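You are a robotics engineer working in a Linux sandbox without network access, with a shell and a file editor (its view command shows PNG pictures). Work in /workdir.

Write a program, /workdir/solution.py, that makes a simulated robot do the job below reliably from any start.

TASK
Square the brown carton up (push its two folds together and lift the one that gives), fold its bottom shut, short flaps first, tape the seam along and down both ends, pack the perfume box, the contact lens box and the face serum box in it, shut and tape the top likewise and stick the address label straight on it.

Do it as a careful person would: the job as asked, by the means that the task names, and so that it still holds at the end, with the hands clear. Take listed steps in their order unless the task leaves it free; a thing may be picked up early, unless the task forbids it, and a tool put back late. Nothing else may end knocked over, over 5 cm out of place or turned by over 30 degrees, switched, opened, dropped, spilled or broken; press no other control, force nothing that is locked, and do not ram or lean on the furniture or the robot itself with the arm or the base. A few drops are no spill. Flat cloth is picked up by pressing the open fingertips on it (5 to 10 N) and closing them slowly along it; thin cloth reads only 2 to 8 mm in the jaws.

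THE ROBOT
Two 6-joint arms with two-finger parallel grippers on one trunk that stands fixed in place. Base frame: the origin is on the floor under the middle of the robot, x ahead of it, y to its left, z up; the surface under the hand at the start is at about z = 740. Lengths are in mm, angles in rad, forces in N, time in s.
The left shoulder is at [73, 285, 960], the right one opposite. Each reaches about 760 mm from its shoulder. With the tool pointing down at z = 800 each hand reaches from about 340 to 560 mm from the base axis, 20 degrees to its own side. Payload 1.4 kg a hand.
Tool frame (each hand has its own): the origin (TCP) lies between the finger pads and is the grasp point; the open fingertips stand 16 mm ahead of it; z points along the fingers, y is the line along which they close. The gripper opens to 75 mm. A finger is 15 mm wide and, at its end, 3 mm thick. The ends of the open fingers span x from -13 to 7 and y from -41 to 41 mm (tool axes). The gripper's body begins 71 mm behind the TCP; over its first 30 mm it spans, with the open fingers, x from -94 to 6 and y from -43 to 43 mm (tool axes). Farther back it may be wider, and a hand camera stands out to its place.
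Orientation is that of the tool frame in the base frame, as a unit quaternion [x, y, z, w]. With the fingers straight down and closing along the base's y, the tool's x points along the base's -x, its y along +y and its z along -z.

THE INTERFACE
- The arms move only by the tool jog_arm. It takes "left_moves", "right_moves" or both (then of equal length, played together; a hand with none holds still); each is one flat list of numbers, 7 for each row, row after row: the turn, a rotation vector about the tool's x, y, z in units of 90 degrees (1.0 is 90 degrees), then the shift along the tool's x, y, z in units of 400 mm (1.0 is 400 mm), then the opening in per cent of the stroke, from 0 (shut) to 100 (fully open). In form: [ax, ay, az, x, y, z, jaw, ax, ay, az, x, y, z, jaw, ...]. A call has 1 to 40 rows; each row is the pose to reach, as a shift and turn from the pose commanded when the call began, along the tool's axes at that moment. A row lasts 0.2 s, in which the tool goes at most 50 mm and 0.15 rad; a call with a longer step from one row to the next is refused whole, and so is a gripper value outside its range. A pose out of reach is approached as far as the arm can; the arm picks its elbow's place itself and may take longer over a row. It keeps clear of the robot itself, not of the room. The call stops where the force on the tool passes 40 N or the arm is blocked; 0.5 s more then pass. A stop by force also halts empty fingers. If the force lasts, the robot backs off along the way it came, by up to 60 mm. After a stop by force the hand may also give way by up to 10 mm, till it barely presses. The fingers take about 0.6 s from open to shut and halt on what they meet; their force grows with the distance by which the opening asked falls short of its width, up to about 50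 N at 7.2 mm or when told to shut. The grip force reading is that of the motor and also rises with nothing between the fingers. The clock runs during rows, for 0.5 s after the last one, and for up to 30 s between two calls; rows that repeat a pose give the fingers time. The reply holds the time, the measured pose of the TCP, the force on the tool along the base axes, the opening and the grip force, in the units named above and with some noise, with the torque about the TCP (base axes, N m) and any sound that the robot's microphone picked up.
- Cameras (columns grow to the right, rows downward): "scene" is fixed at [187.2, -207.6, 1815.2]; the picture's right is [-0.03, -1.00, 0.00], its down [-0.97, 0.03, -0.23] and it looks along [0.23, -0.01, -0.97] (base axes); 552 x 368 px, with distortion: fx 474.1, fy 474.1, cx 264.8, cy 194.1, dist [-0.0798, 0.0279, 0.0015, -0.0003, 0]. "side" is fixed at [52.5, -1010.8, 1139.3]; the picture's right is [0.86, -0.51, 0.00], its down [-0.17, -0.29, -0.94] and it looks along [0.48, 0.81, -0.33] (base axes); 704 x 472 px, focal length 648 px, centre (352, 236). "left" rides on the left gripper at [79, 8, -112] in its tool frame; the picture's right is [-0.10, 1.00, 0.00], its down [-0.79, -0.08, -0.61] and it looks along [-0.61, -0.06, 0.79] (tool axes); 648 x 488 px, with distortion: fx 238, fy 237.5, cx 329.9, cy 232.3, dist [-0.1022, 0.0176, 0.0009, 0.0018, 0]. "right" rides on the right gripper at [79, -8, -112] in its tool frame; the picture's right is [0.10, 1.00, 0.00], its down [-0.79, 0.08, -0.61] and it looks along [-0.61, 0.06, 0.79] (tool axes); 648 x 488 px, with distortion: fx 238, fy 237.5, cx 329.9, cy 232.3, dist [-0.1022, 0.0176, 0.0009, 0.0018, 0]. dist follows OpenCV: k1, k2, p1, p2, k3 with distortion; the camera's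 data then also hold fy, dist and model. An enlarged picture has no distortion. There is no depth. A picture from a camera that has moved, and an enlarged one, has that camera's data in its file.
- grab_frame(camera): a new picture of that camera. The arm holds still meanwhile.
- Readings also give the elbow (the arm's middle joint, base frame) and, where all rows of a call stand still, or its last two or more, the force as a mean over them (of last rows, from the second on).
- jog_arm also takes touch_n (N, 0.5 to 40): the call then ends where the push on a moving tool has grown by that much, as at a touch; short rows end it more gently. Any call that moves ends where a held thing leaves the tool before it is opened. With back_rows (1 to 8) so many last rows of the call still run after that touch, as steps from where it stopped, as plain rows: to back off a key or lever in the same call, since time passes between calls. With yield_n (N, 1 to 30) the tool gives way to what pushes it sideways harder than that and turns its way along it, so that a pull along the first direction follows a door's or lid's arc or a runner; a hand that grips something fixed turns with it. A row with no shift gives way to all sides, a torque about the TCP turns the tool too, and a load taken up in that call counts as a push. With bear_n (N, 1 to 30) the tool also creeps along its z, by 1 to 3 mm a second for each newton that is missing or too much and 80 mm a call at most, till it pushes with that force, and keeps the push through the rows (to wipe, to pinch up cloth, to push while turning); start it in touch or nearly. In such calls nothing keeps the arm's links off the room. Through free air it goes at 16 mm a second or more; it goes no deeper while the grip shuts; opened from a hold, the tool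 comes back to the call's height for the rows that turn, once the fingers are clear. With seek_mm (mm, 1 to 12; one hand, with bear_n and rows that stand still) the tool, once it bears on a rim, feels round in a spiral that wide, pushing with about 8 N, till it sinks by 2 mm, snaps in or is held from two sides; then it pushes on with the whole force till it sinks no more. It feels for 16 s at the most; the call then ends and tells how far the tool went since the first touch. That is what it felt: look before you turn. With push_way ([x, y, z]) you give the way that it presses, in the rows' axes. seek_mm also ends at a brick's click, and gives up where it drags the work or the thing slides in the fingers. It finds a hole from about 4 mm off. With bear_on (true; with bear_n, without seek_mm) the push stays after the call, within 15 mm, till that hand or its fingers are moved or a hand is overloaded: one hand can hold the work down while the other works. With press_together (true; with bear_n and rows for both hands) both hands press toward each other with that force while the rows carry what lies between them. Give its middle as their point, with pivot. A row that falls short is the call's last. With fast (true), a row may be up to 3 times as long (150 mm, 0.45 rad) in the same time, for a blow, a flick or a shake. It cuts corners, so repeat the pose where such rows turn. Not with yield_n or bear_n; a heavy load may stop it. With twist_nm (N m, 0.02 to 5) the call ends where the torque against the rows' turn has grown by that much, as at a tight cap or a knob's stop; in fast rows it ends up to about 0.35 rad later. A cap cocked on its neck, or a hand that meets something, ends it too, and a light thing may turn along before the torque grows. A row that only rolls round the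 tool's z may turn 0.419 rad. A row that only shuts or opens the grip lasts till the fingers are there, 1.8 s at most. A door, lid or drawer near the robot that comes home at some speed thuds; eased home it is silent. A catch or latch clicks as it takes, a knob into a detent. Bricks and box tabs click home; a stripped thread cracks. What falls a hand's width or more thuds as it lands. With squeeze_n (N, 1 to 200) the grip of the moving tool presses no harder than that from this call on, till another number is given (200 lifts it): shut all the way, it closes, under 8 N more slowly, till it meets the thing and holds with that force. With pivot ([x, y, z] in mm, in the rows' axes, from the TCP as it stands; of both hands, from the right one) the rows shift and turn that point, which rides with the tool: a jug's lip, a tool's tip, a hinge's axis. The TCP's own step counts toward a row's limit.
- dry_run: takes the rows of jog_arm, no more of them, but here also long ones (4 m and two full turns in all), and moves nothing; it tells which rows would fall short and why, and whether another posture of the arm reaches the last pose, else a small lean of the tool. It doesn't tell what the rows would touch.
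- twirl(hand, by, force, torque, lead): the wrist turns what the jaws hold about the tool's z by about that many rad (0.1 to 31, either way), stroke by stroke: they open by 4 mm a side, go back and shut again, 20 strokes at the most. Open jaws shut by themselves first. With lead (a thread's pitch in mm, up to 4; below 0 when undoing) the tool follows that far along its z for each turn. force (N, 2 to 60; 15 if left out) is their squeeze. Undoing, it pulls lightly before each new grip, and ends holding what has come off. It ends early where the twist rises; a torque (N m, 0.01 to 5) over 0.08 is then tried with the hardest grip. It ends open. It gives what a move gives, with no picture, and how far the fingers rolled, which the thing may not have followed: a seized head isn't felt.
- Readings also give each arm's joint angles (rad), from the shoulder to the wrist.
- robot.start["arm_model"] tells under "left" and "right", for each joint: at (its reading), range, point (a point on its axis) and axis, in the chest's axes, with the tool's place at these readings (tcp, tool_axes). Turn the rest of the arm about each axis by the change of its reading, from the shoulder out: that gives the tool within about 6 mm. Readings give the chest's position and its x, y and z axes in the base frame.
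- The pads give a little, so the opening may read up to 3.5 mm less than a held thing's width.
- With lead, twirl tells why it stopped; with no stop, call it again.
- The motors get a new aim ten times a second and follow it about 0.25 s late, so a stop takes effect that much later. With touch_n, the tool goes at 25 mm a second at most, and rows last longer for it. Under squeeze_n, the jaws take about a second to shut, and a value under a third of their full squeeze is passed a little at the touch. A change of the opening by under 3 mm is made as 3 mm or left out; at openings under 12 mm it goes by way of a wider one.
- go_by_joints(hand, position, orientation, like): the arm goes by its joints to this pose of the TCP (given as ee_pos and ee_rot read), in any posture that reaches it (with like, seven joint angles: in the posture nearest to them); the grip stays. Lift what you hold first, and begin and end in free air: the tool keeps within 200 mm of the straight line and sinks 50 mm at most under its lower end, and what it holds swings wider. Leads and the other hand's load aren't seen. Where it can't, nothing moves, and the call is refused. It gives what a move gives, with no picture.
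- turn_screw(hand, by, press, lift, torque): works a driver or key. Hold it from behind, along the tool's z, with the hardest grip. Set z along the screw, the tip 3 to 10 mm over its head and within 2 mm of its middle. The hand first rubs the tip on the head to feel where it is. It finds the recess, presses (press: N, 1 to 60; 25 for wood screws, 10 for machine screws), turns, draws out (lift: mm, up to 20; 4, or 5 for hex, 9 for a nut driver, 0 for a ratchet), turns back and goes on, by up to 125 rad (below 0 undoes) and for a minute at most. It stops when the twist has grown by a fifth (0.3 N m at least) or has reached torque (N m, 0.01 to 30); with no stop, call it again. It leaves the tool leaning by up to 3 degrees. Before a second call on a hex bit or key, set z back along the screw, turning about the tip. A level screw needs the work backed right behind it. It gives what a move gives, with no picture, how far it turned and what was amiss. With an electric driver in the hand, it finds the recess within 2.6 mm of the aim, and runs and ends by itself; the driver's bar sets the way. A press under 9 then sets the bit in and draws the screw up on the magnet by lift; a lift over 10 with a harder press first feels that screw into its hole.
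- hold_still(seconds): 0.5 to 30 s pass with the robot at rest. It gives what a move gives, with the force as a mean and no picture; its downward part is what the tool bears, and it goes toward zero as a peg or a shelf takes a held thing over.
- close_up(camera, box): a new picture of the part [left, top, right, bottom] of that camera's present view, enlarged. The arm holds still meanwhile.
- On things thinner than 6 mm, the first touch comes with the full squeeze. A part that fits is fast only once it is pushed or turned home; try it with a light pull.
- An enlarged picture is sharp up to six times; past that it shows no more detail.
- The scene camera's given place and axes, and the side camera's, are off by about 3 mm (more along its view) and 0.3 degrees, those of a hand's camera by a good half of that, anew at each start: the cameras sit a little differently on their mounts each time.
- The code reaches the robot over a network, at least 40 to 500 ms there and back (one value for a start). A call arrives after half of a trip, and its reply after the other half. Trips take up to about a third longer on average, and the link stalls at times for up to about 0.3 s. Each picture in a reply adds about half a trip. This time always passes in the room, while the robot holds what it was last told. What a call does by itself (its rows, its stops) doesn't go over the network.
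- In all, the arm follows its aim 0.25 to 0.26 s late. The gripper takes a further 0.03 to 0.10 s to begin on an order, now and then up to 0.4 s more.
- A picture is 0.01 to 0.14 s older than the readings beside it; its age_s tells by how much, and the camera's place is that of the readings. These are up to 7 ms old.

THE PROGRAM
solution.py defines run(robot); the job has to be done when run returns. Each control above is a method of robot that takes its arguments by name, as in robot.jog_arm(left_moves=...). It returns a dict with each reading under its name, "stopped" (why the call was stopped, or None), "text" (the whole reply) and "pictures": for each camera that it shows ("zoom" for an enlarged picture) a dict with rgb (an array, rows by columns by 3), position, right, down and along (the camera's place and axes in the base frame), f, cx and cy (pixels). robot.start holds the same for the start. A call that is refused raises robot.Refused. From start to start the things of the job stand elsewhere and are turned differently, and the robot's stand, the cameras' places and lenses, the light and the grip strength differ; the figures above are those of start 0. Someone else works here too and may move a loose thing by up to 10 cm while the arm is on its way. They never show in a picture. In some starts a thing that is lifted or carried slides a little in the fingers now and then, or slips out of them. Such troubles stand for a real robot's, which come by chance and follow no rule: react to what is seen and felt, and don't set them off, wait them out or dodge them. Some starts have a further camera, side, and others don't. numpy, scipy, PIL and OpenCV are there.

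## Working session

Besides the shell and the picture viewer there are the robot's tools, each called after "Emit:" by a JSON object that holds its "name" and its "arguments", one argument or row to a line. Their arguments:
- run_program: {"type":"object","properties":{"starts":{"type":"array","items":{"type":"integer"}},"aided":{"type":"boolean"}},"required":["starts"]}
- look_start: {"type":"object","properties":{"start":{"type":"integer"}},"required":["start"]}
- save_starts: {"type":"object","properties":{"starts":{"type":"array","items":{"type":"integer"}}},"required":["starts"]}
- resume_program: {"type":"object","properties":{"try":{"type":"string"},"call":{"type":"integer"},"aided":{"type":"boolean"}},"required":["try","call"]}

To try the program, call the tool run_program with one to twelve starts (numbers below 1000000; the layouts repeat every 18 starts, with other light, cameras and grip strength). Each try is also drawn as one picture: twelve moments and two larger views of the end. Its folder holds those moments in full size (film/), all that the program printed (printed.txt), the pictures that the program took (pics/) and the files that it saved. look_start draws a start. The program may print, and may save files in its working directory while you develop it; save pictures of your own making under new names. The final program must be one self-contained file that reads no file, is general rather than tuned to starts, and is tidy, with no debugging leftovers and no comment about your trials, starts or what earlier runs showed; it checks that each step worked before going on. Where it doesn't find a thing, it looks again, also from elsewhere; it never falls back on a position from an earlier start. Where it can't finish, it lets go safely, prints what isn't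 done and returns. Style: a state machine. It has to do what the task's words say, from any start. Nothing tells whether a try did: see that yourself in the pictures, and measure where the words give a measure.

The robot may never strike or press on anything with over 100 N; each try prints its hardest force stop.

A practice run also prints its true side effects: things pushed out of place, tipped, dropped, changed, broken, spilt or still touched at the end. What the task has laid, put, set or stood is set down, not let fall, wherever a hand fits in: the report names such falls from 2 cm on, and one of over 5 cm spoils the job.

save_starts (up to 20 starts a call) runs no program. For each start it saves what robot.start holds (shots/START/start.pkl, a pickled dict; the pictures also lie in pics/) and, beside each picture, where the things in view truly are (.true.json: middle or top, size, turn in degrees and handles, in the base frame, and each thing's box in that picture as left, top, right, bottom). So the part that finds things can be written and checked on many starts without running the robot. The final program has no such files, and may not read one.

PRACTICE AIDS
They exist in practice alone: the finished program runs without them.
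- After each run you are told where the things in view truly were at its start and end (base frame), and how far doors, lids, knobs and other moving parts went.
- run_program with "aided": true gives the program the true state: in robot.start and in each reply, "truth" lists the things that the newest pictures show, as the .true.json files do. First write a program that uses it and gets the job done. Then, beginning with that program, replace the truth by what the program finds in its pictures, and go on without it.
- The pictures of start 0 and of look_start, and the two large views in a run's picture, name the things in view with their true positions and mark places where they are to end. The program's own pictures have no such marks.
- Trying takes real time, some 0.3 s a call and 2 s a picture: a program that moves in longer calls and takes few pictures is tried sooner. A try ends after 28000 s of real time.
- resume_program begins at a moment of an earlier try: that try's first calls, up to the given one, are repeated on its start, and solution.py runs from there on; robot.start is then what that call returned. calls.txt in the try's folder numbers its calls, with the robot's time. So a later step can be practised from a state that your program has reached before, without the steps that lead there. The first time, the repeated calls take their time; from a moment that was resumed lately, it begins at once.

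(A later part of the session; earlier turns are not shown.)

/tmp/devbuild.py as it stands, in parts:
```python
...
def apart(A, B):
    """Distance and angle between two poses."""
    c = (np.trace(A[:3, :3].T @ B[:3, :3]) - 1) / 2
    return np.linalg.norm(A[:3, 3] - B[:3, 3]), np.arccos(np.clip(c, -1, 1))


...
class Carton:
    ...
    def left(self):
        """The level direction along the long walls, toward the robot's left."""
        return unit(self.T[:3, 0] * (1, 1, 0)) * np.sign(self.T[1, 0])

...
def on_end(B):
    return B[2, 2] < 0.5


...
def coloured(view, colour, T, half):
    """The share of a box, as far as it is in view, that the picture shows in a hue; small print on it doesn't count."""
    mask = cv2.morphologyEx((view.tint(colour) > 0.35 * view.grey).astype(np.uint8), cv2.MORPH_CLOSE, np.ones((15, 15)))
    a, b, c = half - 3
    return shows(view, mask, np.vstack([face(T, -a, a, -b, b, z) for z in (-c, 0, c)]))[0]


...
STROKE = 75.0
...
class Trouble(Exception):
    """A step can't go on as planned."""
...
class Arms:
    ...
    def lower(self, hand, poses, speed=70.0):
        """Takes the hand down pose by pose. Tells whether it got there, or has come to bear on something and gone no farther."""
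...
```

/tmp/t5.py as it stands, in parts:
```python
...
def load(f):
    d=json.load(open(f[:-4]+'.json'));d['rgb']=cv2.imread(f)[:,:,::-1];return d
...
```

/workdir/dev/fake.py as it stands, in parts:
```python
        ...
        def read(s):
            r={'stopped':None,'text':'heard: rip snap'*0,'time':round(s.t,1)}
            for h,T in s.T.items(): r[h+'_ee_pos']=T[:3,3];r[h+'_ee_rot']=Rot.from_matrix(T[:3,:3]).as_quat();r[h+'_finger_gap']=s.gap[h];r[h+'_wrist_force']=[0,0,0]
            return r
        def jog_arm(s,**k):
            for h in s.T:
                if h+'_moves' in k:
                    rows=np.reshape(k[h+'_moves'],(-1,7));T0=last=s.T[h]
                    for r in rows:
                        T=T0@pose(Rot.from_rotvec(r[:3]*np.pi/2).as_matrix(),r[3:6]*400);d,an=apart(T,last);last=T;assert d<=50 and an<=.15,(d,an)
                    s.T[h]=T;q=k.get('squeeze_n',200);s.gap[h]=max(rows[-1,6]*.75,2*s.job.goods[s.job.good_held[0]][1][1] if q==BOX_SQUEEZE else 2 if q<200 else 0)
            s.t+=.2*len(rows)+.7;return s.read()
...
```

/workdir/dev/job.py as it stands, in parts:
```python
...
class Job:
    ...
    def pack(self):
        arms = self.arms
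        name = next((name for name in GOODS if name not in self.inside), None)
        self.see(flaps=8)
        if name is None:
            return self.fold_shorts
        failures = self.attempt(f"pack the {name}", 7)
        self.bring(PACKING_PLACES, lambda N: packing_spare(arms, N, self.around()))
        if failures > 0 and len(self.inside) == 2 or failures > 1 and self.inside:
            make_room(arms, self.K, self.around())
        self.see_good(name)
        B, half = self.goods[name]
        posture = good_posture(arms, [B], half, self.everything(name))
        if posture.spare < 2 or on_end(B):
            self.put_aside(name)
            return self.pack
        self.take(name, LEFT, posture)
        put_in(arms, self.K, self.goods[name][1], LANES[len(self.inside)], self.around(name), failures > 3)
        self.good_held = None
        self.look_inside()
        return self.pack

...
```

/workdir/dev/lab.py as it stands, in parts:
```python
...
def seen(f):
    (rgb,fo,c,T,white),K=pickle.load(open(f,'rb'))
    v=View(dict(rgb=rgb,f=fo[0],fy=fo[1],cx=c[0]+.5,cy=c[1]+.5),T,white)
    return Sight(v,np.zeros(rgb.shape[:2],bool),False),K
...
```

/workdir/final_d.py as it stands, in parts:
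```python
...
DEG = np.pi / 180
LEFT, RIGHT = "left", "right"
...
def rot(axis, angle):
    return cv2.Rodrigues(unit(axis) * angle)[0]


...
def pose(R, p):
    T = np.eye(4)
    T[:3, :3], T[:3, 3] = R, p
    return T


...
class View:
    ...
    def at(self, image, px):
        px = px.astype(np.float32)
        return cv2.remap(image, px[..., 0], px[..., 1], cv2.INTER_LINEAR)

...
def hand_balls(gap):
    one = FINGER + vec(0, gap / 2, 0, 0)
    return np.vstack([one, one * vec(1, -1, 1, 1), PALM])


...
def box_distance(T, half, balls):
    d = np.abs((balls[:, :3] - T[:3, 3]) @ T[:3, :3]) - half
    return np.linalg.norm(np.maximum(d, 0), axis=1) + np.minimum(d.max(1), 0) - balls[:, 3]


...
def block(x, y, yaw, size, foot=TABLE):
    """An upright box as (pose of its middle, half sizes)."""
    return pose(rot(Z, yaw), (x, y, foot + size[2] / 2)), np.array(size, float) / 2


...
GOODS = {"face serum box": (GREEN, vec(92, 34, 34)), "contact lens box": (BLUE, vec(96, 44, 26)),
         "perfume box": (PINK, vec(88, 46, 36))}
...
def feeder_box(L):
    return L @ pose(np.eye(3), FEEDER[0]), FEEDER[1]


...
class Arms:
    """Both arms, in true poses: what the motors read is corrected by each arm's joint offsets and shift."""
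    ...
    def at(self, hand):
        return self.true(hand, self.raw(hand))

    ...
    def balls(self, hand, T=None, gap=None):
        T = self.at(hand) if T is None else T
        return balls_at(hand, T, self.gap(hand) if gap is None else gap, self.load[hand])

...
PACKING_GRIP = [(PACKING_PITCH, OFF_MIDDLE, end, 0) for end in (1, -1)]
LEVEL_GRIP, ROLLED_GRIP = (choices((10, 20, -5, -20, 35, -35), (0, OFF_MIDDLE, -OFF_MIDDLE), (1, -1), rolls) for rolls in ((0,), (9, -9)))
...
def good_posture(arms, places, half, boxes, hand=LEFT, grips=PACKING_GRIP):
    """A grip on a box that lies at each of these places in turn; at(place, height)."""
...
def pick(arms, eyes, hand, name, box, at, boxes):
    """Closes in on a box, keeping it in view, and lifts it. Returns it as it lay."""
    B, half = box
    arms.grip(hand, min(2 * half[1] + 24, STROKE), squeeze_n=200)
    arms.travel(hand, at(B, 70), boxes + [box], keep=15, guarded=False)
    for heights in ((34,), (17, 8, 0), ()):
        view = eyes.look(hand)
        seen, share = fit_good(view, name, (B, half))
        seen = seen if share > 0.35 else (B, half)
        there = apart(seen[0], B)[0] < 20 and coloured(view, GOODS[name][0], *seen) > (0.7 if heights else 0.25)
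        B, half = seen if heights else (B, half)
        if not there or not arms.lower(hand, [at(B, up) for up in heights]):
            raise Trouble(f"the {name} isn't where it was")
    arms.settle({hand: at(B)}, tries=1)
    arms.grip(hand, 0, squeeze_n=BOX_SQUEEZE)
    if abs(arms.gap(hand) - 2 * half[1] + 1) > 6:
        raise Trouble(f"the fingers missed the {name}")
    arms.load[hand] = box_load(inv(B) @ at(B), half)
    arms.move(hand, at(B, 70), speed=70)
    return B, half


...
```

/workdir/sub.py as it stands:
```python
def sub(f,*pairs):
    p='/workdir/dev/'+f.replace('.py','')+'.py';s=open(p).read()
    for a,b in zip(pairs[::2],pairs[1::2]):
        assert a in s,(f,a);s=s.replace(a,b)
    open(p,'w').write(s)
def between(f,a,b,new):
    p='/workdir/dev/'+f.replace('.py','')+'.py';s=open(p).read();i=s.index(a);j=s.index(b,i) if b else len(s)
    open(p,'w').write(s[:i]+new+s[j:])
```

View /tmp/a.png

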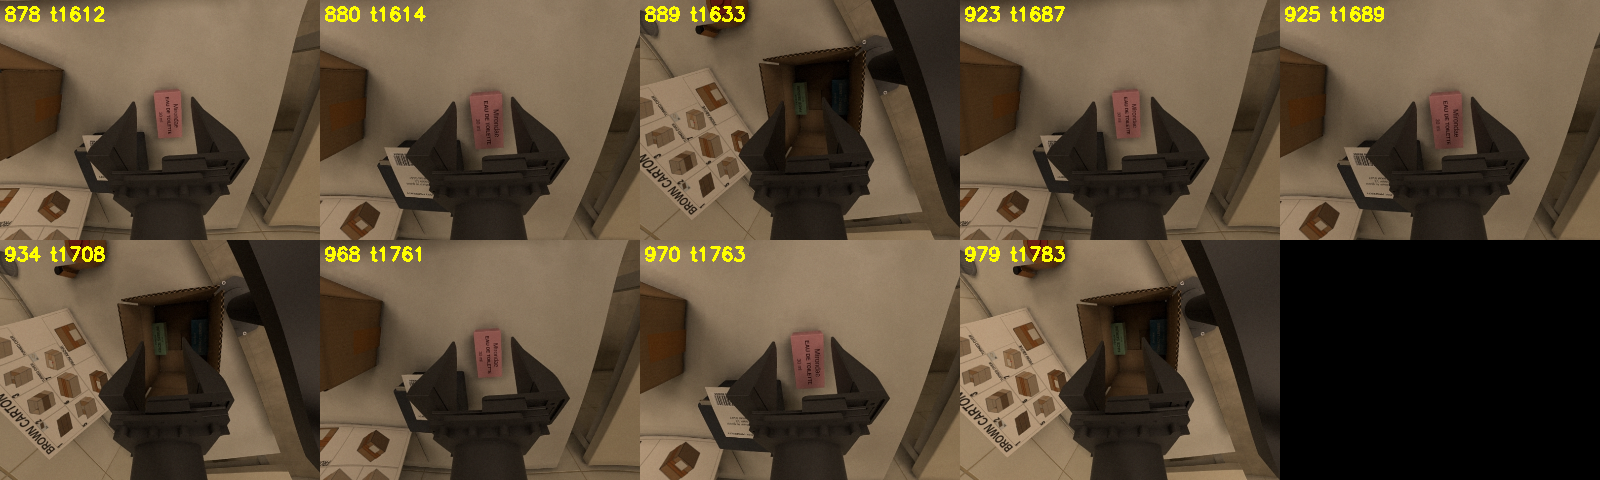

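```bash
cd /workdir && ls runs/113_start9022; head -3 runs/113_start9022/calls.txt; python3 - <<'E'
import json,glob
fs=sorted(glob.glob('runs/113_start9022/pics/*left.json'),key=lambda f:int(f.split('/')[-1].split('_')[0]))[-9:]
for f in fs:
    d=json.load(open(f));print(f.split('/')[-1],d['position'],d['along'])
E
sed -n 1,175p dev/arms.py; grep -n "def let_go" -A32 dev/job.py; cat dev/rig.py | head -60
```

```text
calls.txt
film
film.png
pics
printed.txt
solution.py
1 3.5 s jog_arm
2 7.7 s jog_arm
3 8.0 s grab_frame
934_left.json [353.0, 264.4, 971.2] [0.3624, -0.0673, -0.9296]
936_left.json [354.5, 268.2, 934.9] [0.361, -0.0703, -0.9299]
945_left.json [282.4, -128.1, 1104.9] [0.4067, 0.1162, -0.9061]
979_left.json [352.7, 267.6, 970.0] [0.3645, -0.0681, -0.9287]
981_left.json [355.5, 268.4, 935.5] [0.3567, -0.0697, -0.9316]
990_left.json [274.7, -124.9, 1103.5] [0.4064, 0.1131, -0.9067]
1024_left.json [354.2, 264.6, 970.6] [0.3649, -0.0667, -0.9287]
1026_left.json [355.6, 265.9, 935.3] [0.3586, -0.068, -0.931]
1035_left.json [267.2, -122.3, 1106.4] [0.4023, 0.1187, -0.9078]

# ---------------------------------------------------------------- moving the arms

HANDS = (LEFT, RIGHT)
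OTHER = {LEFT: RIGHT, RIGHT: LEFT}
STROKE = 75.0
# The shapes are drawn on the safe side: where nothing better is to be had, they may overlap by this much.
TIGHT = -5.5
STIFFNESS = vec(370, 370, 280, 20, 16, 15) * 1000
# The trunk: its slab, the arms' mounts and the mast; and the berth that the motors keep round it.
BODY = [block(30, 0, 0, (260, 850, 125)), *[block(*MOUNT[h][:2], 0, (104, 92, 250)) for h in HANDS], block(-35, 0, 0, (52, 52, 900))]
BERTH = [block(30, 0, 0, (278, 868, 130))] + BODY[1:]
TOP = pose(np.eye(3), (900, 0, TABLE - 50)), vec(780, 1500, 50)


class Trouble(Exception):
    """A step can't go on as planned."""


class Stopped(Trouble):
    """The robot has ended a move early."""


class Spent(Trouble):
    """A step has failed too often."""


def down(yaw=0.0, pitch=0.0, roll=0.0):
    """Tool axes pointing down, turned by yaw; the fingers lean outward by pitch and to the left by roll (degrees)."""
    return rot(Z, yaw * DEG) @ rot(Y, -pitch * DEG) @ rot(X, roll * DEG) @ np.diag([-1.0, 1, -1])


def parking(hand, eye):
    """A pose beside the trunk, swung back as far as is needed for the arm not to hide the table from the camera at eye."""
    rays = np.array([unit(vec(x, y, TABLE) - eye) for x in range(230, 601, 60) for y in range(-650, 400, 70)])

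    def hidden(T):
        balls = np.vstack([balls_at(hand, T, STROKE), upper_arm_balls(hand, solve(hand, T)[0])])
        gaps = np.linalg.norm(np.cross(rays[:, None], balls[:, :3] - eye), axis=2) - balls[:, 3]
        return max(np.sum(gaps.min(1) < 10), 3)

    yaws = SIDE[hand] * vec(72, 90, 105, 120)
    return min((pose(down(yaw), MOUNT[hand] + rot(Z, yaw * DEG) @ (316, 0, 15)) for yaw in yaws), key=hidden)


def placed(R, point, on_tool=TIP):
    """The tool pose with axes R that puts a point of the tool at a given place."""
    return pose(R, np.asarray(point, float) - R @ np.asarray(on_tool, float))


class Arms:
    """Both arms, in true poses: what the motors read is corrected by each arm's joint offsets and shift."""

    def __init__(self, robot):
        self.robot, self.reading = robot, robot.start
        self.park = {h: parking(h, np.array(robot.start["pictures"]["scene"]["position"])) for h in HANDS}
        self.fix = {h: np.zeros(9) for h in HANDS}
        self.sent = {h: self.raw(h) for h in HANDS}
        self.jaw = {h: 100.0 for h in HANDS}
        self.load = {h: None for h in HANDS}
        self.random = np.random.default_rng(0)
        self.heard = ""
        self.adrift = set()
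        self.failures = Counter()
        self.guard = None

    def raw(self, hand):
        return pose(Rot.from_quat(self.reading[hand + "_ee_rot"]).as_matrix(), self.reading[hand + "_ee_pos"])

    def true(self, hand, T, fix=None):
        fix = self.fix[hand] if fix is None else fix
        return shifted(chain(hand, solve(hand, T)[0] + fix[:6])[0], fix[6:])

    def solve(self, hand, T):
        """The motors' angles for a true pose, and their distance from the joints' ends."""
        q, margin = solve(hand, shifted(T, -self.fix[hand][6:]))
        own = q - self.fix[hand][:6]
        return own, min(margin, np.min(own - Q_LOW), np.min(Q_HIGH - own))

    def forward(self, hand, q):
        return shifted(chain(hand, q + self.fix[hand][:6])[0], self.fix[hand][6:])

    def at(self, hand):
        return self.true(hand, self.raw(hand))

    def aim(self, hand):
        return self.true(hand, self.sent[hand])

    def miss(self, hand, T=None):
        """How far the fingertips are from where they are aimed, or from where they would be with the tool at T."""
        return apply(self.at(hand), TIP) - apply(self.aim(hand) if T is None else T, TIP)

    def gap(self, hand):
        return float(self.reading[hand + "_finger_gap"])

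    def force(self, hand):
        return np.array(self.reading.get(hand + "_mean force", self.reading[hand + "_wrist_force"]), float)

    def balls(self, hand, T=None, gap=None):
        T = self.at(hand) if T is None else T
        return balls_at(hand, T, self.gap(hand) if gap is None else gap, self.load[hand])

    def rest(self, seconds=0.5):
        self.reading = self.robot.hold_still(seconds=seconds)

    def play(self, paths, jaws=None, **options):
        """Plays true poses as rows."""
        self.jaw.update(jaws or {})
        count = max(map(len, paths.values()))
        raws = {}
        for hand, path in paths.items():
            solved = [self.solve(hand, T) for T in path]
            if min(margin for _, margin in solved) < min(0, self.solve(hand, self.aim(hand))[1] - 0.01):
                raise Trouble(f"the {hand} hand can't reach that far")
            raws[hand] = [chain(hand, q)[0] for q, _ in solved]
            raws[hand] += raws[hand][-1:] * (count - len(path))
        for first in range(0, count, 40):
            rows = {}
            for hand, path in raws.items():
                steps = [inv(self.sent[hand]) @ T for T in path[first:first + 40]]
                rows[hand + "_moves"] = [float(v) for D in steps
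                                         for v in (*rotvec(D[:3, :3]) / (np.pi / 2), *D[:3, 3] / 400, self.jaw[hand])]
            self.reading = self.robot.jog_arm(**rows, **options)
            self.heard += "".join(line for line in self.reading["text"].split("\n") if "heard" in line)
            self.sent.update({hand: path[:first + 40][-1] for hand, path in raws.items()})
            if self.reading["stopped"]:
                self.sent = {h: self.raw(h) for h in HANDS}
                self.adrift.clear()
                why = self.reading["stopped"]
                self.load.update({h: None for h in HANDS if "left the tool" in why and f"({h} hand)" in why})
                raise Stopped(why.split(";")[0])
            if "out of reach" in self.reading["text"]:
                self.adrift.update(raws)
                lost = [h for h in raws if apart(self.sent[h], self.raw(h))[0] > 20]
                self.sent.update({h: self.raw(h) for h in lost})
                if lost:
                    raise Trouble("an arm fell short of its way")

    def regain(self, hand):
        """After a row that fell short the robot's aim isn't known; in free air this gives it a known one."""
        for T in (self.sent[hand], self.raw(hand)):
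            if hand in self.adrift:
                with suppress(self.robot.Refused):
                    self.reading = self.robot.go_by_joints(
                        hand=hand, position=T[:3, 3].tolist(), orientation=Rot.from_matrix(T[:3, :3]).as_quat().tolist(),
                        like=list(self.reading[hand + "_joint angles"]))
                    self.sent[hand] = T
                    self.adrift.discard(hand)

    def follow(self, ways, speed=150.0, spin=0.5, jaws=None, **options):
        """Takes each hand from its aim through its poses, all in step, setting off and arriving gently."""
        count = max(map(len, ways.values()))
        ways = {h: [self.aim(h)] + list(w) + list(w[-1:]) * (count - len(w)) for h, w in ways.items()}
        times = [0.0]
        for i in range(count):
            need = 1e-4
            for hand, way in ways.items():
                far, turn = apart(way[i], way[i + 1])
                swing = np.abs(self.solve(hand, way[i])[0] - self.solve(hand, way[i + 1])[0]).max()
                need = max(need, far / min(speed, 220), turn / min(spin, 0.65), swing / 0.8)
            times.append(times[-1] + need)
        rows = int(np.ceil(times[-1] / 0.2)) + (1 if times[-1] > 0.4 else 0)
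        pace = np.ones(rows)
        pace[[0, -1]] = 0.5
        moments = np.interp(np.cumsum(pace) / pace.sum() * times[-1], times, np.arange(count + 1))
        legs = np.minimum(moments.astype(int), count - 1)
        paths = {h: [blend(w[i], w[i + 1], m - i) for i, m in zip(legs, moments)] for h, w in ways.items()}
        self.play(paths, jaws, **options)

    def move(self, hand, *way, **options):
        self.follow({hand: way}, **options)

    def shift(self, hand, by, **options):
        self.move(hand, shifted(self.aim(hand), np.asarray(by, float)), **options)

611:    def let_go(self, anywhere):
612-        """Puts down what the hands hold, but for the label, and draws them back."""
613-        arms = self.arms
614-        for hand in HANDS:
615-            if anywhere and arms.load[hand] is not None and arms.gap(hand) > 15:
616-                with suppress(Trouble):
617-                    arms.lower(hand, [shifted(arms.aim(hand), -down * Z) for down in range(10, 300, 10)])
618-                arms.load[hand] = None
619-        if self.grip is not None and arms.load[RIGHT] is not None:
620-            arms.back_off(LEFT)
621-            arms.back_off(RIGHT, Z)
622-            self.return_gun()
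623-        if self.good_held and arms.load[self.good_held[1]] is not None and arms.gap(self.good_held[1]) > 15:
624-            self.set_down()
625-        self.grip = self.good_held = None
626-        for hand in HANDS:
627-            if not self.label_held or self.label_held[0] != hand:
628-                arms.load[hand] = None
629-                if arms.gap(hand) > 0.6:
630-                    arms.grip(hand, max(arms.gap(hand) + 12, 30), squeeze_n=200)
631-                arms.back_off(hand)
632-        self.park()
633-
634-    def recover(self, state, trouble):
635-        """Lets go, looks at everything anew, and tells which state to go on with."""
636-        print(f"{state.__name__}: {trouble}")
637-        note("TROUBLE", state.__name__, trouble)
638-        for anywhere in (False, False, True, True):
639-            with suppress(*self.faults):
640-                self.let_go(anywhere)
641-                if isinstance(trouble, Spent) or self.counts["trouble"] > 20:
642-                    break
643-                self.counts["trouble"] += 1

# ---- development only
import pickle, time, os, glob, sys, types, traceback
np.set_printoptions(precision=1,suppress=True,linewidth=200)
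_m=types.ModuleType("sol");sys.modules["sol"]=_m
for _c in(View,Carton): setattr(_m,_c.__name__,_c);_c.__module__="sol"
_log=open('log.txt','w')
def log(*a): print(*a,file=_log,flush=True)
def note(*a): log('  .',*[round(float(x),2 if abs(x)<1.01 else 1) if isinstance(x,(float,np.floating)) else np.array(x) if isinstance(x,tuple) else x for x in a])
class Spy:
    def __init__(s,r): s.r=r;s.n=0;s.start=r.start;s.truth=r.start.get('truth',[]);s.Refused=r.Refused;s.t=0
    def __getattr__(s,k):
        def f(**kw):
            s.n+=1
            r=getattr(s.r,k)(**kw)
            if r.get('truth'): s.truth=r['truth']
            s.t=r.get('time',s.t)
            if k in('jog_arm','hold_still','go_by_joints'):
                for l in r['text'].split('\n'):
                    if l.strip() and not l.startswith(('hardest press','stops so far','left_','right_','time','chest','left joints','right joints')): log(f'  .{l[7:]}' if l.startswith('heard') else f'   TEXT[{s.n}] {l[:200]}')
            return r
        return f
_k=[0]
def keep(view,name):
    _k[0]+=1
    im=(view.rgb if hasattr(view,'rgb') else view)[:,:,::-1].copy();cv2.putText(im,f'{_k[0]} {name}',(5,22),0,.7,(0,255,255),2)
    cv2.imwrite(f'v{_k[0]:03d}_{name}.png',im)
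def describe(K): return f"{K.middle[0]:.0f} {K.middle[1]:.0f} {'L' if K.lying else 'SU'[K.upper==LID]} yaw {K.yaw:.0f} skew {K.skew/DEG:.0f} {np.round(K.flaps[K.upper]/DEG).astype(int)}"
def drawn(v,K):
    im=v.rgb.copy()
    for T,half in K.panels()[4:]:
        for p in v.project(apply(T,RIM[::3]*half)): cv2.circle(im,(int(p[0]+.5),int(p[1]+.5)),1,(0,255,0),-1)
    return im
STATES='find_flat calibrate survey clear_table lay_ready square stand_up fold_shorts fold_longs tape check_tape turn_over pack peel_label stick_label tidy'.split()
class Dev(Job):
    def __init__(s,robot,stop=None,resume=None):
        s.stop,s.first=stop,'find_flat'
        if not resume:
            super().__init__(Spy(robot));s.side=View(robot.start['pictures']['side']) if 'side' in robot.start['pictures'] else None;return
        d=pickle.load(open(glob.glob(f'/workdir/runs/{resume[0]}/*_{resume[1]}.ck')[0],'rb'));r=Spy(robot);r.n=d['n']
        s.__dict__.update(d['j']);g=d['j'].get('gun_places',0);g!=0 and s.__dict__.update(gun_home=g[0] if g else None,gun_taken=None);s.__dict__.setdefault('brought',None);s.__dict__.setdefault('pinch',None);s.robot=r;s.stop,s.first=stop,d['state'];s.taped=dict.fromkeys(s.taped,True)
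        s.arms=Arms.__new__(Arms);s.arms.__dict__.update(d['a']);s.arms.__dict__.setdefault('failures',Counter());s.arms.__dict__.setdefault('park',{h:parking(h,vec(400,0,1800)) for h in HANDS});s.arms.robot=r;'edges' in d['j'] and s.__dict__.update(front=None if s.edges is None else s.edges[0]);s.faults=Trouble,robot.Refused,ValueError,IndexError,cv2.error;s.arms.guard=s.guard if s.front is not None else None
        s.eyes=Eyes.__new__(Eyes);s.eyes.__dict__.update(d['e']);s.eyes.__dict__.setdefault('backdrop',np.zeros(s.eyes.lens['scene'].size[::-1],np.float32));s.eyes.white=s.eyes.white['scene'] if isinstance(s.eyes.white,dict) else s.eyes.white;s.eyes.robot=r;s.eyes.arms=s.arms
    def ck(s,name):
        cut=lambda o:{k:v for k,v in o.__dict__.items() if k not in('robot','arms','eyes','guard','faults')}
        import copy
        def light(v):
            v=copy.copy(v);v.rgb=v.level=v.chroma=v.grey=None;return v
        if not s.label_held and not s.pinch: pickle.dump(dict(a={**cut(s.arms),'reading':{k:v for k,v in s.arms.reading.items() if k!='pictures'}},e={**cut(s.eyes),'lens':{k:light(v) for k,v in s.eyes.lens.items()}},j=cut(s),n=s.robot.n,state=name),open(f'{name}_{s.robot.n}.ck','wb'))
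    def run(s):
        state=getattr(s,s.first);n=-1
        while state:
            name=state.__name__
            if s.robot.n!=n: s.ck(name);log(f'{name} n={s.robot.n} t={s.robot.t:.0f} cpu={time.process_time():.0f}')
            n=s.robot.n
            if name==s.stop: s.ck(name);return
            try: state=state()
            except s.faults as t:
                log('!!',name,t,[f.name for f in traceback.extract_tb(t.__traceback__)][2:],s.robot.n);s.counts['shots']+=1;s.counts['shots']<3 and s.shot('trouble');state=None if s.stop else s.recover(state,t)
        log('END',s.robot.t,s.undone());s.shot('end')
```

```bash
cd /workdir && cat > solution.py <<'E'
def run(robot):
    t=robot.start['text']
    print([l for l in t.split('\n') if l.startswith(('left_','stopp','heard')) or 'reach' in l or 'short' in l])
    import numpy as np
    for k in range(5):
        r=robot.jog_arm(left_moves=[0,0,0,0,0,4/400,93.])
        print(r['left_ee_pos'],r['left_wrist_force'],r['stopped'])
    robot.grab_frame(camera='left');robot.grab_frame(camera='scene')
E
```

```text
(no output)
```

Emit:
{"name": "resume_program", "arguments": {
  "try": "113_start9022",
  "call": 882
}}

```text
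start 9022: the program ran to its end; ended at 1622 s after 7 calls; force stops 0; side effects: lp label feed is still touched; picture: runs/114_start9022/film.png
truly, at the start (base frame, mm): brown carton middle [400.0, -65.0, 742.0], turned -90.0 degrees; perfume box middle [291.0, 92.0, 758.0], turned -92.0 degrees; brown carton inside top [355.0, -65.0, 818.0], turned -90.0 degrees; contact lens box middle [376.0, 371.0, 753.0], turned 158.0 degrees; face serum box middle [350.0, 230.0, 757.0], turned 111.0 degrees; address label middle [498.0, 150.0, 815.0], turned -90.0 degrees; brown carton left bottom flap middle [315.0, -35.0, 748.0], turned to 0.0 degrees (shut 90.0, open 0.0); brown carton front bottom flap middle [311.0, -65.0, 742.0], turned to 0.0 degrees (shut 90.0, open 0.0); brown carton left wall middle [400.0, -35.0, 748.0], turned to 2.0 degrees (shut 90.0, open 0.0); label feeder middle [531.0, 150.0, 777.0], turned -90.0 degrees; brown carton back bottom flap middle [311.0, -215.0, 751.0], turned to 0.0 degrees (shut 90.0, open 0.0); brown carton right bottom flap middle [315.0, -245.0, 744.0], turned to -0.0 degrees (shut 90.0, open 0.0); brown carton back wall middle [400.0, -215.0, 751.0], turned to 178.0 degrees (shut 90.0, open 0.0); brown carton left top flap middle [485.0, -35.0, 748.0], turned to 0.0 degrees (shut 90.0, open 0.0); brown carton front top flap middle [489.0, -65.0, 742.0], turned to 0.0 degrees (shut 90.0, open 0.0); brown carton right wall middle [400.0, -245.0, 744.0], turned to 2.0 degrees (shut 90.0, open 0.0)
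truly, at the end (base frame, mm): brown carton middle [428.0, -109.0, 792.0], turned -116.0 degrees; perfume box middle [434.0, 264.0, 758.0], turned 2.0 degrees; brown carton inside top [360.0, -75.0, 748.0], turned -116.0 degrees; contact lens box middle [307.0, -61.0, 760.0], turned -117.0 degrees; face serum box middle [406.0, -111.0, 764.0], turned -116.0 degrees; address label middle [498.0, 150.0, 815.0], turned -90.0 degrees; label feeder middle [531.0, 150.0, 777.0], turned -90.0 degrees; brown carton left wall middle [406.0, 21.0, 792.0], turned to 89.5 degrees (shut 90.0, open 0.0); brown carton left top flap middle [406.0, 21.0, 877.0], turned to -0.3 degrees (shut 90.0, open 0.0); brown carton left bottom flap middle [390.0, -14.0, 746.0], turned to 89.8 degrees (shut 90.0, open 0.0); brown carton back wall middle [290.0, -42.0, 792.0], turned to 90.5 degrees (shut 90.0, open 0.0); brown carton back bottom flap middle [324.0, -59.0, 742.0], turned to 90.1 degrees (shut 90.0, open 0.0); brown carton back top flap middle [291.0, -42.0, 881.0], turned to 1.3 degrees (shut 90.0, open 0.0); brown carton front bottom flap middle [394.0, -92.0, 742.0], turned to 90.1 degrees (shut 90.0, open 0.0); red tape gun middle [425.0, -482.0, 769.0], turned 28.0 degrees; brown carton front top flap middle [428.0, -109.0, 881.0], turned to 0.2 degrees (shut 90.0, open 0.0)
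truly, parts that move: brown carton left bottom flap turns from 90 (shut) to 0 (open) degrees: 0 at the start, 0 to 136.8 on the way, 89.8 at the end; brown carton front bottom flap turns from 90 (shut) to 0 (open) degrees: 0 at the start, -25.8 to 90.3 on the way, 90.1 at the end; brown carton left wall turns from 90 (shut) to 0 (open) degrees: 2 at the start, 2 to 135 on the way, 89.5 at the end; brown carton back bottom flap turns from 90 (shut) to 0 (open) degrees: 0 at the start, -20.2 to 90.3 on the way, 90.1 at the end; brown carton right bottom flap turns from 90 (shut) to 0 (open) degrees: -0 at the start, -0 to 145 on the way, 89.8 at the end; brown carton back wall turns from 90 (shut) to 0 (open) degrees: 178 at the start, 45 to 178 on the way, 90.5 at the end; brown carton left top flap turns from 90 (shut) to 0 (open) degrees: 0 at the start, -0.4 to 0 on the way, -0.3 at the end; brown carton front top flap turns from 90 (shut) to 0 (open) degrees: 0 at the start, -9.8 to 1.4 on the way, 0.2 at the end
['left_ee_pos: [399.6, 257.8, 788.9]', 'left_ee_rot: [-0.006, 0.989, -0.025, -0.148]', 'left_wrist_force: [-2.8, 3.3, 16.7]', 'left_torque: [-0.83, -1.14, 0.3]', 'left_finger_gap: 69.4', 'left_grasp_force: 0.0', 'left_joint angles: [0.079, 0.911, 0.0, 1.379, 1.143, 1.497, 0.079]', 'left_elbow: [288.0, 281.9, 1122.1]']
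[398.7, 257.5, 787.3] [1.3, 4.2, 22.2] None
[398.1, 257.0, 785.4] [3.4, 6.6, 26.4] None
[397.5, 256.8, 783.8] [4.3, 6.9, 28.3] None
[396.4, 256.2, 780.9] [4.3, 8.2, 29.5] None
[396.3, 256.2, 779.0] [5.3, 8.3, 34.0] None
```

```bash
cd /workdir && cp final_d.py solution.py; cat dev/body.py; grep -n "^def score" -A75 dev/moves.py; grep -n "def put_aside" -B32 -A62 dev/job.py
```

```text
# ---------------------------------------------------------------- shapes and clearance

TABLE = 740.0
TIP = vec(0, 0, 16)
# Balls (x, y, z, radius) in the tool frame; a finger's y counts from its inner face.
FINGER = np.array([
    (3, 1.5, 14, 2), (-6, 1.5, 14, 2), (2, 3, 0, 4), (-10, 3, 4, 3), (-21, 3, -2, 3), (0, 6, -15, 6), (-17, 5, -16, 6),
    (-34, 4, -16, 4), (-2, 9, -32, 8), (-22, 8, -33, 9), (-48, 5, -31, 5), (-3, 17, -50, 9), (-25, 12, -50, 11),
    (-48, 8, -49, 9), (-66, 5, -43, 6), (-82, 4, -50, 6), (-98, 3, -53, 6)], float)
PALM = np.array(
    [(x, y, -74, 13) for x in (-6, -31, -57, -83) for y in (-31, 0, 31)]
    + [(-44, 0, z, 31) for z in (-95, -118, -142, -166)] + [(-84, 0, -96, 16)]
    + [(x, 0, -122, 8) for x in (-5, 15, 35, 55)] + [(85, 0, -120, 23)], float)
CAMERA_BALL = 2 * len(FINGER) + len(PALM) - 1


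def carried(T, balls):
    """The balls in the frame T."""
    return np.column_stack([apply(inv(T), balls[:, :3]), balls[:, 3]])


def hand_balls(gap):
    one = FINGER + vec(0, gap / 2, 0, 0)
    return np.vstack([one, one * vec(1, -1, 1, 1), PALM])


def arm_balls(hand, q):
    _, p, axes = chain(hand, q)
    away = SIDE[hand] * axes[4]
    balls = [np.r_[p[4] + 38 * away, 32], np.r_[p[4] + 66 * away, 37], np.r_[(p[3] + p[4]) / 2 + 30 * away, 32], np.r_[p[3], 42]]
    forearm = [np.r_[p[2] + s * (p[3] - p[2]), 36] for s in (0.2, 0.4, 0.6, 0.8)]
    return np.array(balls + forearm + [np.r_[p[2] + side * axes[2], 42] for side in (-20, 20)])


def upper_arm_balls(hand, q):
    _, p, _ = chain(hand, q)
    return np.array([np.r_[p[1] + s * (p[2] - p[1]), 45] for s in np.linspace(0, 1, 6)])


def balls_at(hand, T, gap, load=None):
    """The balls of hand, load and arm with the tool at T, in the base frame."""
    b = hand_balls(gap) if load is None else np.vstack([hand_balls(gap), load])
    return np.vstack([np.column_stack([apply(T, b[:, :3]), b[:, 3]]), arm_balls(hand, solve(hand, T)[0])])


def box_distance(T, half, balls):
    d = np.abs((balls[:, :3] - T[:3, 3]) @ T[:3, :3]) - half
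    return np.linalg.norm(np.maximum(d, 0), axis=1) + np.minimum(d.max(1), 0) - balls[:, 3]


def clearance(balls, boxes):
    return min([box_distance(T, half, balls).min() for T, half in boxes], default=999.0)


def ball_clearance(a, b):
    return (np.linalg.norm(a[:, None, :3] - b[None, :, :3], axis=2) - a[:, None, 3] - b[None, :, 3]).min()


def own_clearance(hand, T, balls):
    """How far the hand and wrist stay from their own upper arm."""
    _, p, _ = chain(hand, solve(hand, T)[0])
    return ball_clearance(balls[:-6], np.array([np.r_[p[1] + s * (p[2] - p[1]), 36] for s in (0, 0.2, 0.4, 0.6)]))


def block(x, y, yaw, size, foot=TABLE):
    """An upright box as (pose of its middle, half sizes)."""
    return pose(rot(Z, yaw), (x, y, foot + size[2] / 2)), np.array(size, float) / 2
13:def score(arms, hand, steps, gap, others, enough, beat):
14-    """The least of reach margin (in half degrees) and clearance (mm) over steps: (pose, boxes to avoid, boxes the tip may touch)."""
15-    worst = enough
16-    for T, _, _ in steps:
17-        worst = min(worst, arms.solve(hand, T)[1] / DEG * 2 - 6)
18-        if worst <= beat:
19-            return worst
20-    for T, avoid, touch in steps:
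21-        balls = arms.balls(hand, T, gap)
22-        depth = (balls[:, :3] - T[:3, 3]) @ T[:3, 2] + balls[:, 3]
23-        hind = balls[(depth < -12) | (np.arange(len(balls)) >= 2 * len(FINGER))]
24-        worst = min(worst, clearance(balls, avoid), clearance(hind, touch + [TOP]), arms.own_room(hand, T, balls))
25-        if others is not None:
26-            worst = min(worst, ball_clearance(balls, others) - 10)
27-        if worst <= beat:
28-            break
29-    return worst
30-
31-
32-def choose(arms, hand, at, options, steps, gap, enough, others=None):
33-    """Of the postures at(option, ...), the first whose steps have enough room, else the one with most.
34-
35-    One that keeps failing counts for less each time.
36-    """
37-    top, best_merit = Posture(-np.inf, None), -np.inf
38-    for option in options:
39-        posture = partial(at, option)
40-        spare = score(arms, hand, steps(posture), gap, others, enough, best_merit)
41-        merit = max(spare - 5 * max(arms.failures[hand, option] - 1, 0), min(spare, TIGHT + 2))
42-        if merit > best_merit:
43-            top, best_merit = Posture(spare, posture), merit
44-        if merit >= enough:
45-            break
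46-    return top
47-
48-
49-@contextmanager
50-def trying(arms, hand, at):
51-    """Counts the failures of a posture, till a step succeeds."""
52-    arms.failures[hand, at.args[0]] += 1
53-    yield
54-    arms.failures.clear()
55-
56-
57-def need(posture, what, least=TIGHT):
58-    """A posture's poses, if it has room."""
59-    if posture.spare < least:
60-        raise Trouble(f"no room to {what}")
61-    return posture.at
62-
63-
64-def leaning(away, lean, x):
65-    """Tool axes pointing down, the hand leaning by so many degrees toward a level direction."""
66-    return frame(-Z * np.cos(lean * DEG) - away * np.sin(lean * DEG), x)
67-
68-
69-def carton_room(K, boxes):
70-    """How far the carton stays from the boxes."""
71-    points = np.vstack([apply(T, RIM[::2] * half) for T, half in K.panels()])
72-    return clearance(np.column_stack([points, np.full(len(points), BOARD / 2)]), boxes + BODY)
73-
74-
75-def bearing(arms, hand, T, force):
76-    """The aim for T, taken to the height that the fingertips have now, at which they exert that force."""
77-    return arms.exerting(hand, shifted(T, arms.miss(hand, T)[2] * Z), (TIP, force))
78-
79-
80-def touch_down(arms, goals, force):
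81-    """Lowers the fingertips till they bear on something with that force."""
82-    for _ in range(8):
83-        before = [arms.at(h)[2, 3] for h in goals]
84-        arms.follow({h: [bearing(arms, h, T, -force * Z)] for h, T in goals.items()}, 30)
85-        if max(z - arms.at(h)[2, 3] for z, h in zip(before, goals)) < 0.3:
86-            return
87-    raise Trouble("the fingertips met nothing")
247-    def ready_gun(self):
248-        """Turns the gun so that it can be taken for taping, and moves it out of the carton's way."""
249-        for _ in range(4):
250-            away = np.inf if self.gun_taken is None else offset(self.G, self.gun_taken)
251-            if gun_spare(self.arms, self.G, self.everything("gun")) >= (-4 if away < 25 else 0) and self.G[1, 3] < GUN_LEFT + 15:
252-                return
253-            if away < 40:
254-                self.gun_taken = None
255-            self.shove(self.better_for_gun() if self.gun_taken is None else self.gun_taken)
256-        raise Trouble("the tape gun didn't come to lie well")
257-
258-    def better_for_gun(self):
259-        arms, G, boxes = self.arms, self.G, self.everything("gun")
260-        moves = choices((0, -25, -50, 25, -80), (0, -25, -50, 30, 60, 100), (0, 10, 18, 26, 34, 42, 50, -15, -35))
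261-        goals = [slid(G, (dx, min(0, GUN_LEFT - G[1, 3]) + dy, turn * DEG + 1e-9)) for dx, dy, turn in moves]
262-        goal, _ = best((M for M in goals if M[0, 3] > self.front + 80 and M[1, 3] < GUN_LEFT + 5), lambda M: least(
263-            lambda: gun_spare(arms, M, boxes) - 4,
264-            lambda: min(clearance(carried(inv(blend(G, M, s)), GUN_BALLS), boxes) for s in (0.5, 1)) - 6,
265-            lambda: shove_posture(arms, G, M, boxes).spare - 2))
266-        if goal is None:
267-            raise Trouble("no room for the tape gun")
268-        note("gun goal", difference(G, goal)[2] / DEG, goal[:2, 3] - G[:2, 3])
269-        return goal
270-
271-    def shove(self, goal):
272-        """Moves the gun to the goal, or as far toward it as one grip allows."""
273-        arms, G, boxes = self.arms, self.G, self.everything("gun")
274-        self.G, _ = best([blend(G, goal, s) for s in (1, 0.75, 0.5, 0.3)], lambda M: shove_posture(arms, G, M, boxes).spare, 0.5)
275-        lay = shove_gun(arms, self.eyes, G, self.G, boxes)
276-        self.gun_home = lay if self.gun_home is None else self.gun_home
277-        self.see_gun()
278-
279:    def put_aside(self, name):
280-        """Lays a box down on a free spot left of the work, where the hand can take it again."""
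281-        arms, (B, half), boxes = self.arms, self.goods[name], self.everything(name)
282-        spots = [block(x, y, (yaw + end) * DEG + 1e-9, 2 * half)[0] for y, x, yaw in SPOTS for end in (0, 180)]
283-
284-        def free(view, bare, left, S):
285-            ground = face(S, -half[0] - 8, half[0] + 8, -half[1] - 8, half[1] + 8, -half[2])
286-            return (ground[:, 1].min() > WORK_LEFT + 20 and ground[:, 1].max() < left and ground[:, 0].min() > self.front
287-                    and np.prod(shows(view, bare, ground)) > 0.9 and clearance(box_balls(S, half), boxes) > 23)
288-
289-        def worth(room):
290-            return min(room, room / 2) - 1
291-
292-        def spare(hand, A, grips, S):
293-            return least(lambda: good_posture(arms, [S], half, boxes).spare - 4,
294-                         lambda: worth(good_posture(arms, [A, S], half, boxes, hand, grips).spare))
295-
296-        holds = [(A, TIPPING_GRIP) for A in (B, slid(B, (0, 0, np.pi)))] if on_end(B) else [(B, LEVEL_GRIP), (B, ROLLED_GRIP)]
297-        ways = [(min(good_posture(arms, [A], half, boxes, hand, grips).spare, 6), hand, A, grips)
298-                for (A, grips), hand in product(holds, HANDS)]
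299-        ways = sorted((way for way in ways if way[0] >= TIGHT + 1), key=lambda way: -way[0])
300-        left = np.inf
301-        for view in islice(self.views(), 2):
302-            left = min(left, table_left(view, self.front))
303-            open_spots = list(filter(partial(free, view, bare_table(view), left), spots))
304-            for at_box, hand, A, grips in ways:
305-                S, room = best(open_spots, partial(spare, hand, A, grips), worth(at_box))
306-                note("aside", name, hand, grips[0], S is not None and S[:2, 3], room)
307-                if room >= min(-1, at_box - 1.5):
308-                    self.goods[name] = A, half
309-                    self.take(name, hand, good_posture(arms, [A, S], half, boxes, hand, grips))
310-                    self.goods[name] = S, half
311-                    return self.set_down()
312-        if on_end(B):
313-            raise Trouble(f"no room to lay the {name} down")
314-        self.push_free(name)
315-
316-    def push_free(self, name):
317-        """Pushes a box that the fingers can't get round along its length, to where it lies freer."""
318-        arms, (B, half), boxes = self.arms, self.goods[name], self.everything(name)
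319-
320-        def spare(option):
321-            hand, far = option
322-            midway, S = (shifted(B, s * far * B[:3, 0]) for s in (0.5, 1))
323-            return least(lambda: S[0, 3] - self.front - 60, lambda: min(clearance(box_balls(M, half), boxes) for M in (midway, S)) + 4,
324-                         lambda: push_posture(arms, hand, B, half, far, boxes).spare,
325-                         lambda: max(good_posture(arms, [S], half, boxes, h, LEVEL_GRIP).spare for h in HANDS) - 2)
326-
327-        (hand, far), room = best(choices(HANDS, (50, -50, 80, -80, 110, -110, 140, -140)), spare)
328-        note("push", name, hand, far, room)
329-        if room < TIGHT:
330-            raise Trouble(f"no room to move the {name}")
331-        push_box(arms, hand, (B, half), far, boxes)
332-        self.goods[name] = shifted(B, far * B[:3, 0]), half
333-
334-    def take(self, name, hand, posture):
335-        at = need(posture, f"take the {name}")
336-        self.good_held = name, hand, at
337-        with trying(self.arms, hand, at):
338-            self.goods[name] = pick(self.arms, self.eyes, hand, name, self.goods[name], at, self.everything(name))
339-
340-    def set_down(self):
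341-        name, hand, at = self.good_held
```

```bash
cd /workdir && cat mk.sh; cat > /tmp/t.py <<'E'
exec(open('/workdir/final_d.py').read())
import pickle,glob
class R: pass
r=R();r.start=pickle.load(open(sorted(glob.glob('/workdir/shots/*/start.pkl'))[0],'rb'))
arms=Arms(r)
half=GOODS['perfume box'][1]/2
B=block(434,264,2*DEG,2*half)[0]
L=pose(rot(Z,0.0001),(498,150,815))
boxes=[feeder_box(L)]
for opt in PACKING_GRIP+LEVEL_GRIP[:12]:
    p=good_posture(arms,[B],half,boxes,LEFT,[opt])
    T=p.at(B) if p.at else None
    if T is not None:
        b=arms.balls(LEFT,T,70);d=box_distance(*boxes[0],b);i=d.argmin()
        print(opt,round(p.spare,1),round(d.min(),1),i,hand_balls(70)[i] if i<len(hand_balls(70)) else None)
E
python3 /tmp/t.py; grep -n "^SPOTS" -A2 dev/job.py; grep -n "def around" -A22 dev/job.py; grep -l "label feeder" shots/*/pics/*scene*.true.json | head -1 | xargs python3 -c "
import json,sys
for t in json.load(open(sys.argv[1])):
    if 'feeder' in str(t): print(t)"
```

```text
#!/bin/bash
cd /workdir/dev; cat kin.py cam.py body.py flat.py carton.py sight.py things.py arms.py moves.py eyes.py square.py turn.py fold.py gun.py tape.py pack.py label.py job.py rig.py main.py > ../solution.py; cd ..; python3 -m py_compile solution.py
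(20.0, 30.0, 1, 0) -112.8 12.3 5 [  0.  41. -15.   6.]
(20.0, 30.0, -1, 0) 5.6 4.6 30 [-48. -43. -49.   9.]
(10, 0, 1, 0) -111.8 33.6 0 [ 3.  36.5 14.   2. ]
(10, 0, -1, 0) -0.6 -1.6 29 [-25. -47. -50.  11.]
(10, 30.0, 1, 0) -113.4 8.3 11 [ -3.  52. -50.   9.]
(20, 0, 1, 0) -111.0 31.8 0 [ 3.  36.5 14.   2. ]
(10, 30.0, -1, 0) 8 7.2 30 [-48. -43. -49.   9.]
(10, -30.0, 1, 0) -109.8 60.9 0 [ 3.  36.5 14.   2. ]
(20, 0, -1, 0) -3.4 -1.6 29 [-25. -47. -50.  11.]
(20, 30.0, 1, 0) -112.8 12.3 5 [  0.  41. -15.   6.]
(-5, 0, 1, 0) -113.9 25.1 11 [ -3.  52. -50.   9.]
(10, -30.0, -1, 0) -3.3 -4.2 28 [ -3. -52. -50.   9.]
(20, 30.0, -1, 0) 5.6 4.6 30 [-48. -43. -49.   9.]
(20, -30.0, 1, 0) -108.7 58.7 0 [ 3.  36.5 14.   2. ]
12:SPOTS = choices((170, 215, 260, 143, 305, 238, 350), (330, 280, 385, 235, 440, 495, 360), (0, 30, -30, 60, 90, -60))
13-LOOKOUTS = ((LEFT, (380, 170)), (RIGHT, (420, -450)), (RIGHT, (400, -180)), (LEFT, (400, -20)))
14-WORK_LEFT, GUN_LEFT, TRIES, STRIPS = 90.0, -475.0, 6, 4
81:    def around(self, *but):
82-        """What hands and carton keep clear of."""
83-        if self.front is None:
84-            return self.beyond + [block(500, 0, 0, (700, 1600, 80))]
85-        things = dict(self.goods, gun=gun_box(self.G), feeder=feeder_box(self.L), label=(self.L, vec(*LABEL_HALF, 3)))
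86-        return self.beyond + [box for name, box in things.items() if name not in but]
87-
88-    def everything(self, *but):
89-        return self.around(*but) + (self.K.panels() if self.K else [])
90-
91-    def park(self):
92-        """Takes both hands out of the scene camera's way, the one with the shorter way first if it can."""
93-        arms = self.arms
94-        far = {h: apart(arms.aim(h), arms.park[h])[0] for h in HANDS}
95-        away = sorted((h for h in HANDS if far[h] > 30), key=far.get)
96-        for hand in away[:-1]:
97-            with suppress(Trouble):
98-                arms.travel(hand, arms.park[hand], self.everything(), guarded=False)
99-                away.remove(hand)
100-        for hand in away[::-1]:
101-            arms.travel(hand, arms.park[hand], self.everything(), guarded=False)
102-
103-    def views(self):
```

```bash
cd /workdir && cat > /tmp/e.py <<'E'
from sub import *
sub('pack', "min(2 * half[1] + 24, STROKE), squeeze_n=200)", "2 * half[1] + 18, squeeze_n=200)",
"""        there = apart(seen[0], B)[0] < 20 and coloured(view, GOODS[name][0], *seen) > (0.7 if heights else 0.25)
        B, half = seen if heights else (B, half)
        if not there or not arms.lower(hand, [at(B, up) for up in heights]):
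            raise Trouble(f"the {name} isn't where it was")
""",
"""        if apart(seen[0], B)[0] > 20 or coloured(view, GOODS[name][0], *seen) < (0.7 if heights else 0.25):
            raise Trouble(f"the {name} isn't where it was")
        B, half = seen if heights else (B, half)
        if not arms.lower(hand, [at(B, up) for up in heights]):
            raise Trouble(f"the hand has met something on its way down to the {name}")
""")
sub('job', "        if posture.spare < 2 or on_end(B):\n", "        if posture.spare < 2 or on_end(B) or arms.failures[LEFT, posture.at.args[0]] > 1:\n")
E
PYTHONPATH=. python3 /tmp/e.py && cat dev/main.py && ./mk.sh && grep -n "def clear_table" -A34 dev/job.py; grep -n "def look_anew" -A45 dev/job.py
```

```text
def run(robot):
    Dev(robot).run()
386:    def clear_table(self):
387-        """Moves the boxes and the gun out of the carton's way."""
388-        for name, (B, half) in self.goods.items():
389-            if B[1, 3] - np.abs(B[1, :3]) @ half < WORK_LEFT or on_end(B):
390-                self.attempt(f"move the {name} aside")
391-                self.put_aside(name)
392-                self.see_good(name)
393-                return self.clear_table
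394-        self.ready_gun()
395-        return self.lay_ready
396-
397-    def lay_ready(self):
398-        """Slides the flat carton to where it can be squared and stood up."""
399-        self.see_flat()
400-        arms, K, boxes = self.arms, self.K, self.around()
401-
402-        def standing_spare(N):
403-            squared = opened(flat_frame(N), 85)
404-            return flap_spare(arms, squared, tumbled(squared), boxes)
405-
406-        spares = lambda N: squaring_spare(arms, N, boxes), standing_spare
407-        here = least(*[partial(spare, K) for spare in spares])
408-        if here >= 0:
409-            return self.square
410-        goal, room = self.place(K, FLAT_PLACES, *spares, lambda N: max(sliding_spare(arms, K, N, boxes) + 5, 3), enough=7)
411-        if here >= min(room, 0) - 2 * self.counts["slide the carton"]:
412-            return self.square
413-        self.attempt("slide the carton")
414-        N = self.stage(goal, sliding_spare)
415-        slide(arms, K, N, boxes)
416-        self.K = N
417-        return self.lay_ready
418-
419-    def square(self):
420-        if self.K.skew > SQUARED * DEG:
647:    def look_anew(self, state):
648-        if self.front is None:
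649-            return self.find_flat
650-        if state == self.square:
651-            self.see_raised()
652-        if state in (self.clear_table, self.lay_ready) or self.K.skew < GAPING * DEG:
653-            state = self.clear_table
654-            self.see_flat()
655-        else:
656-            self.see(8 * (not self.taped), 25)
657-        if state == self.pack:
658-            with suppress(Trouble):
659-                self.look_inside()
660-        with suppress(Trouble):
661-            self.see_gun()
662-        for name in list(self.goods):
663-            self.see_good(name)
664-        return state
665-
666-    def undone(self):
667-        steps = [("taping the bottom", self.taped.get(BOTTOM)), *[(f"packing the {name}", name in self.inside) for name in GOODS],
668-                 ("taping the top", self.taped.get(LID)), ("the label", self.labelled), ("putting the tape gun back", self.tidied)]
669-        return ", ".join(step for step, done in steps if not done)
670-
671-
672-def run(robot):
673-    Job(robot).run()
```

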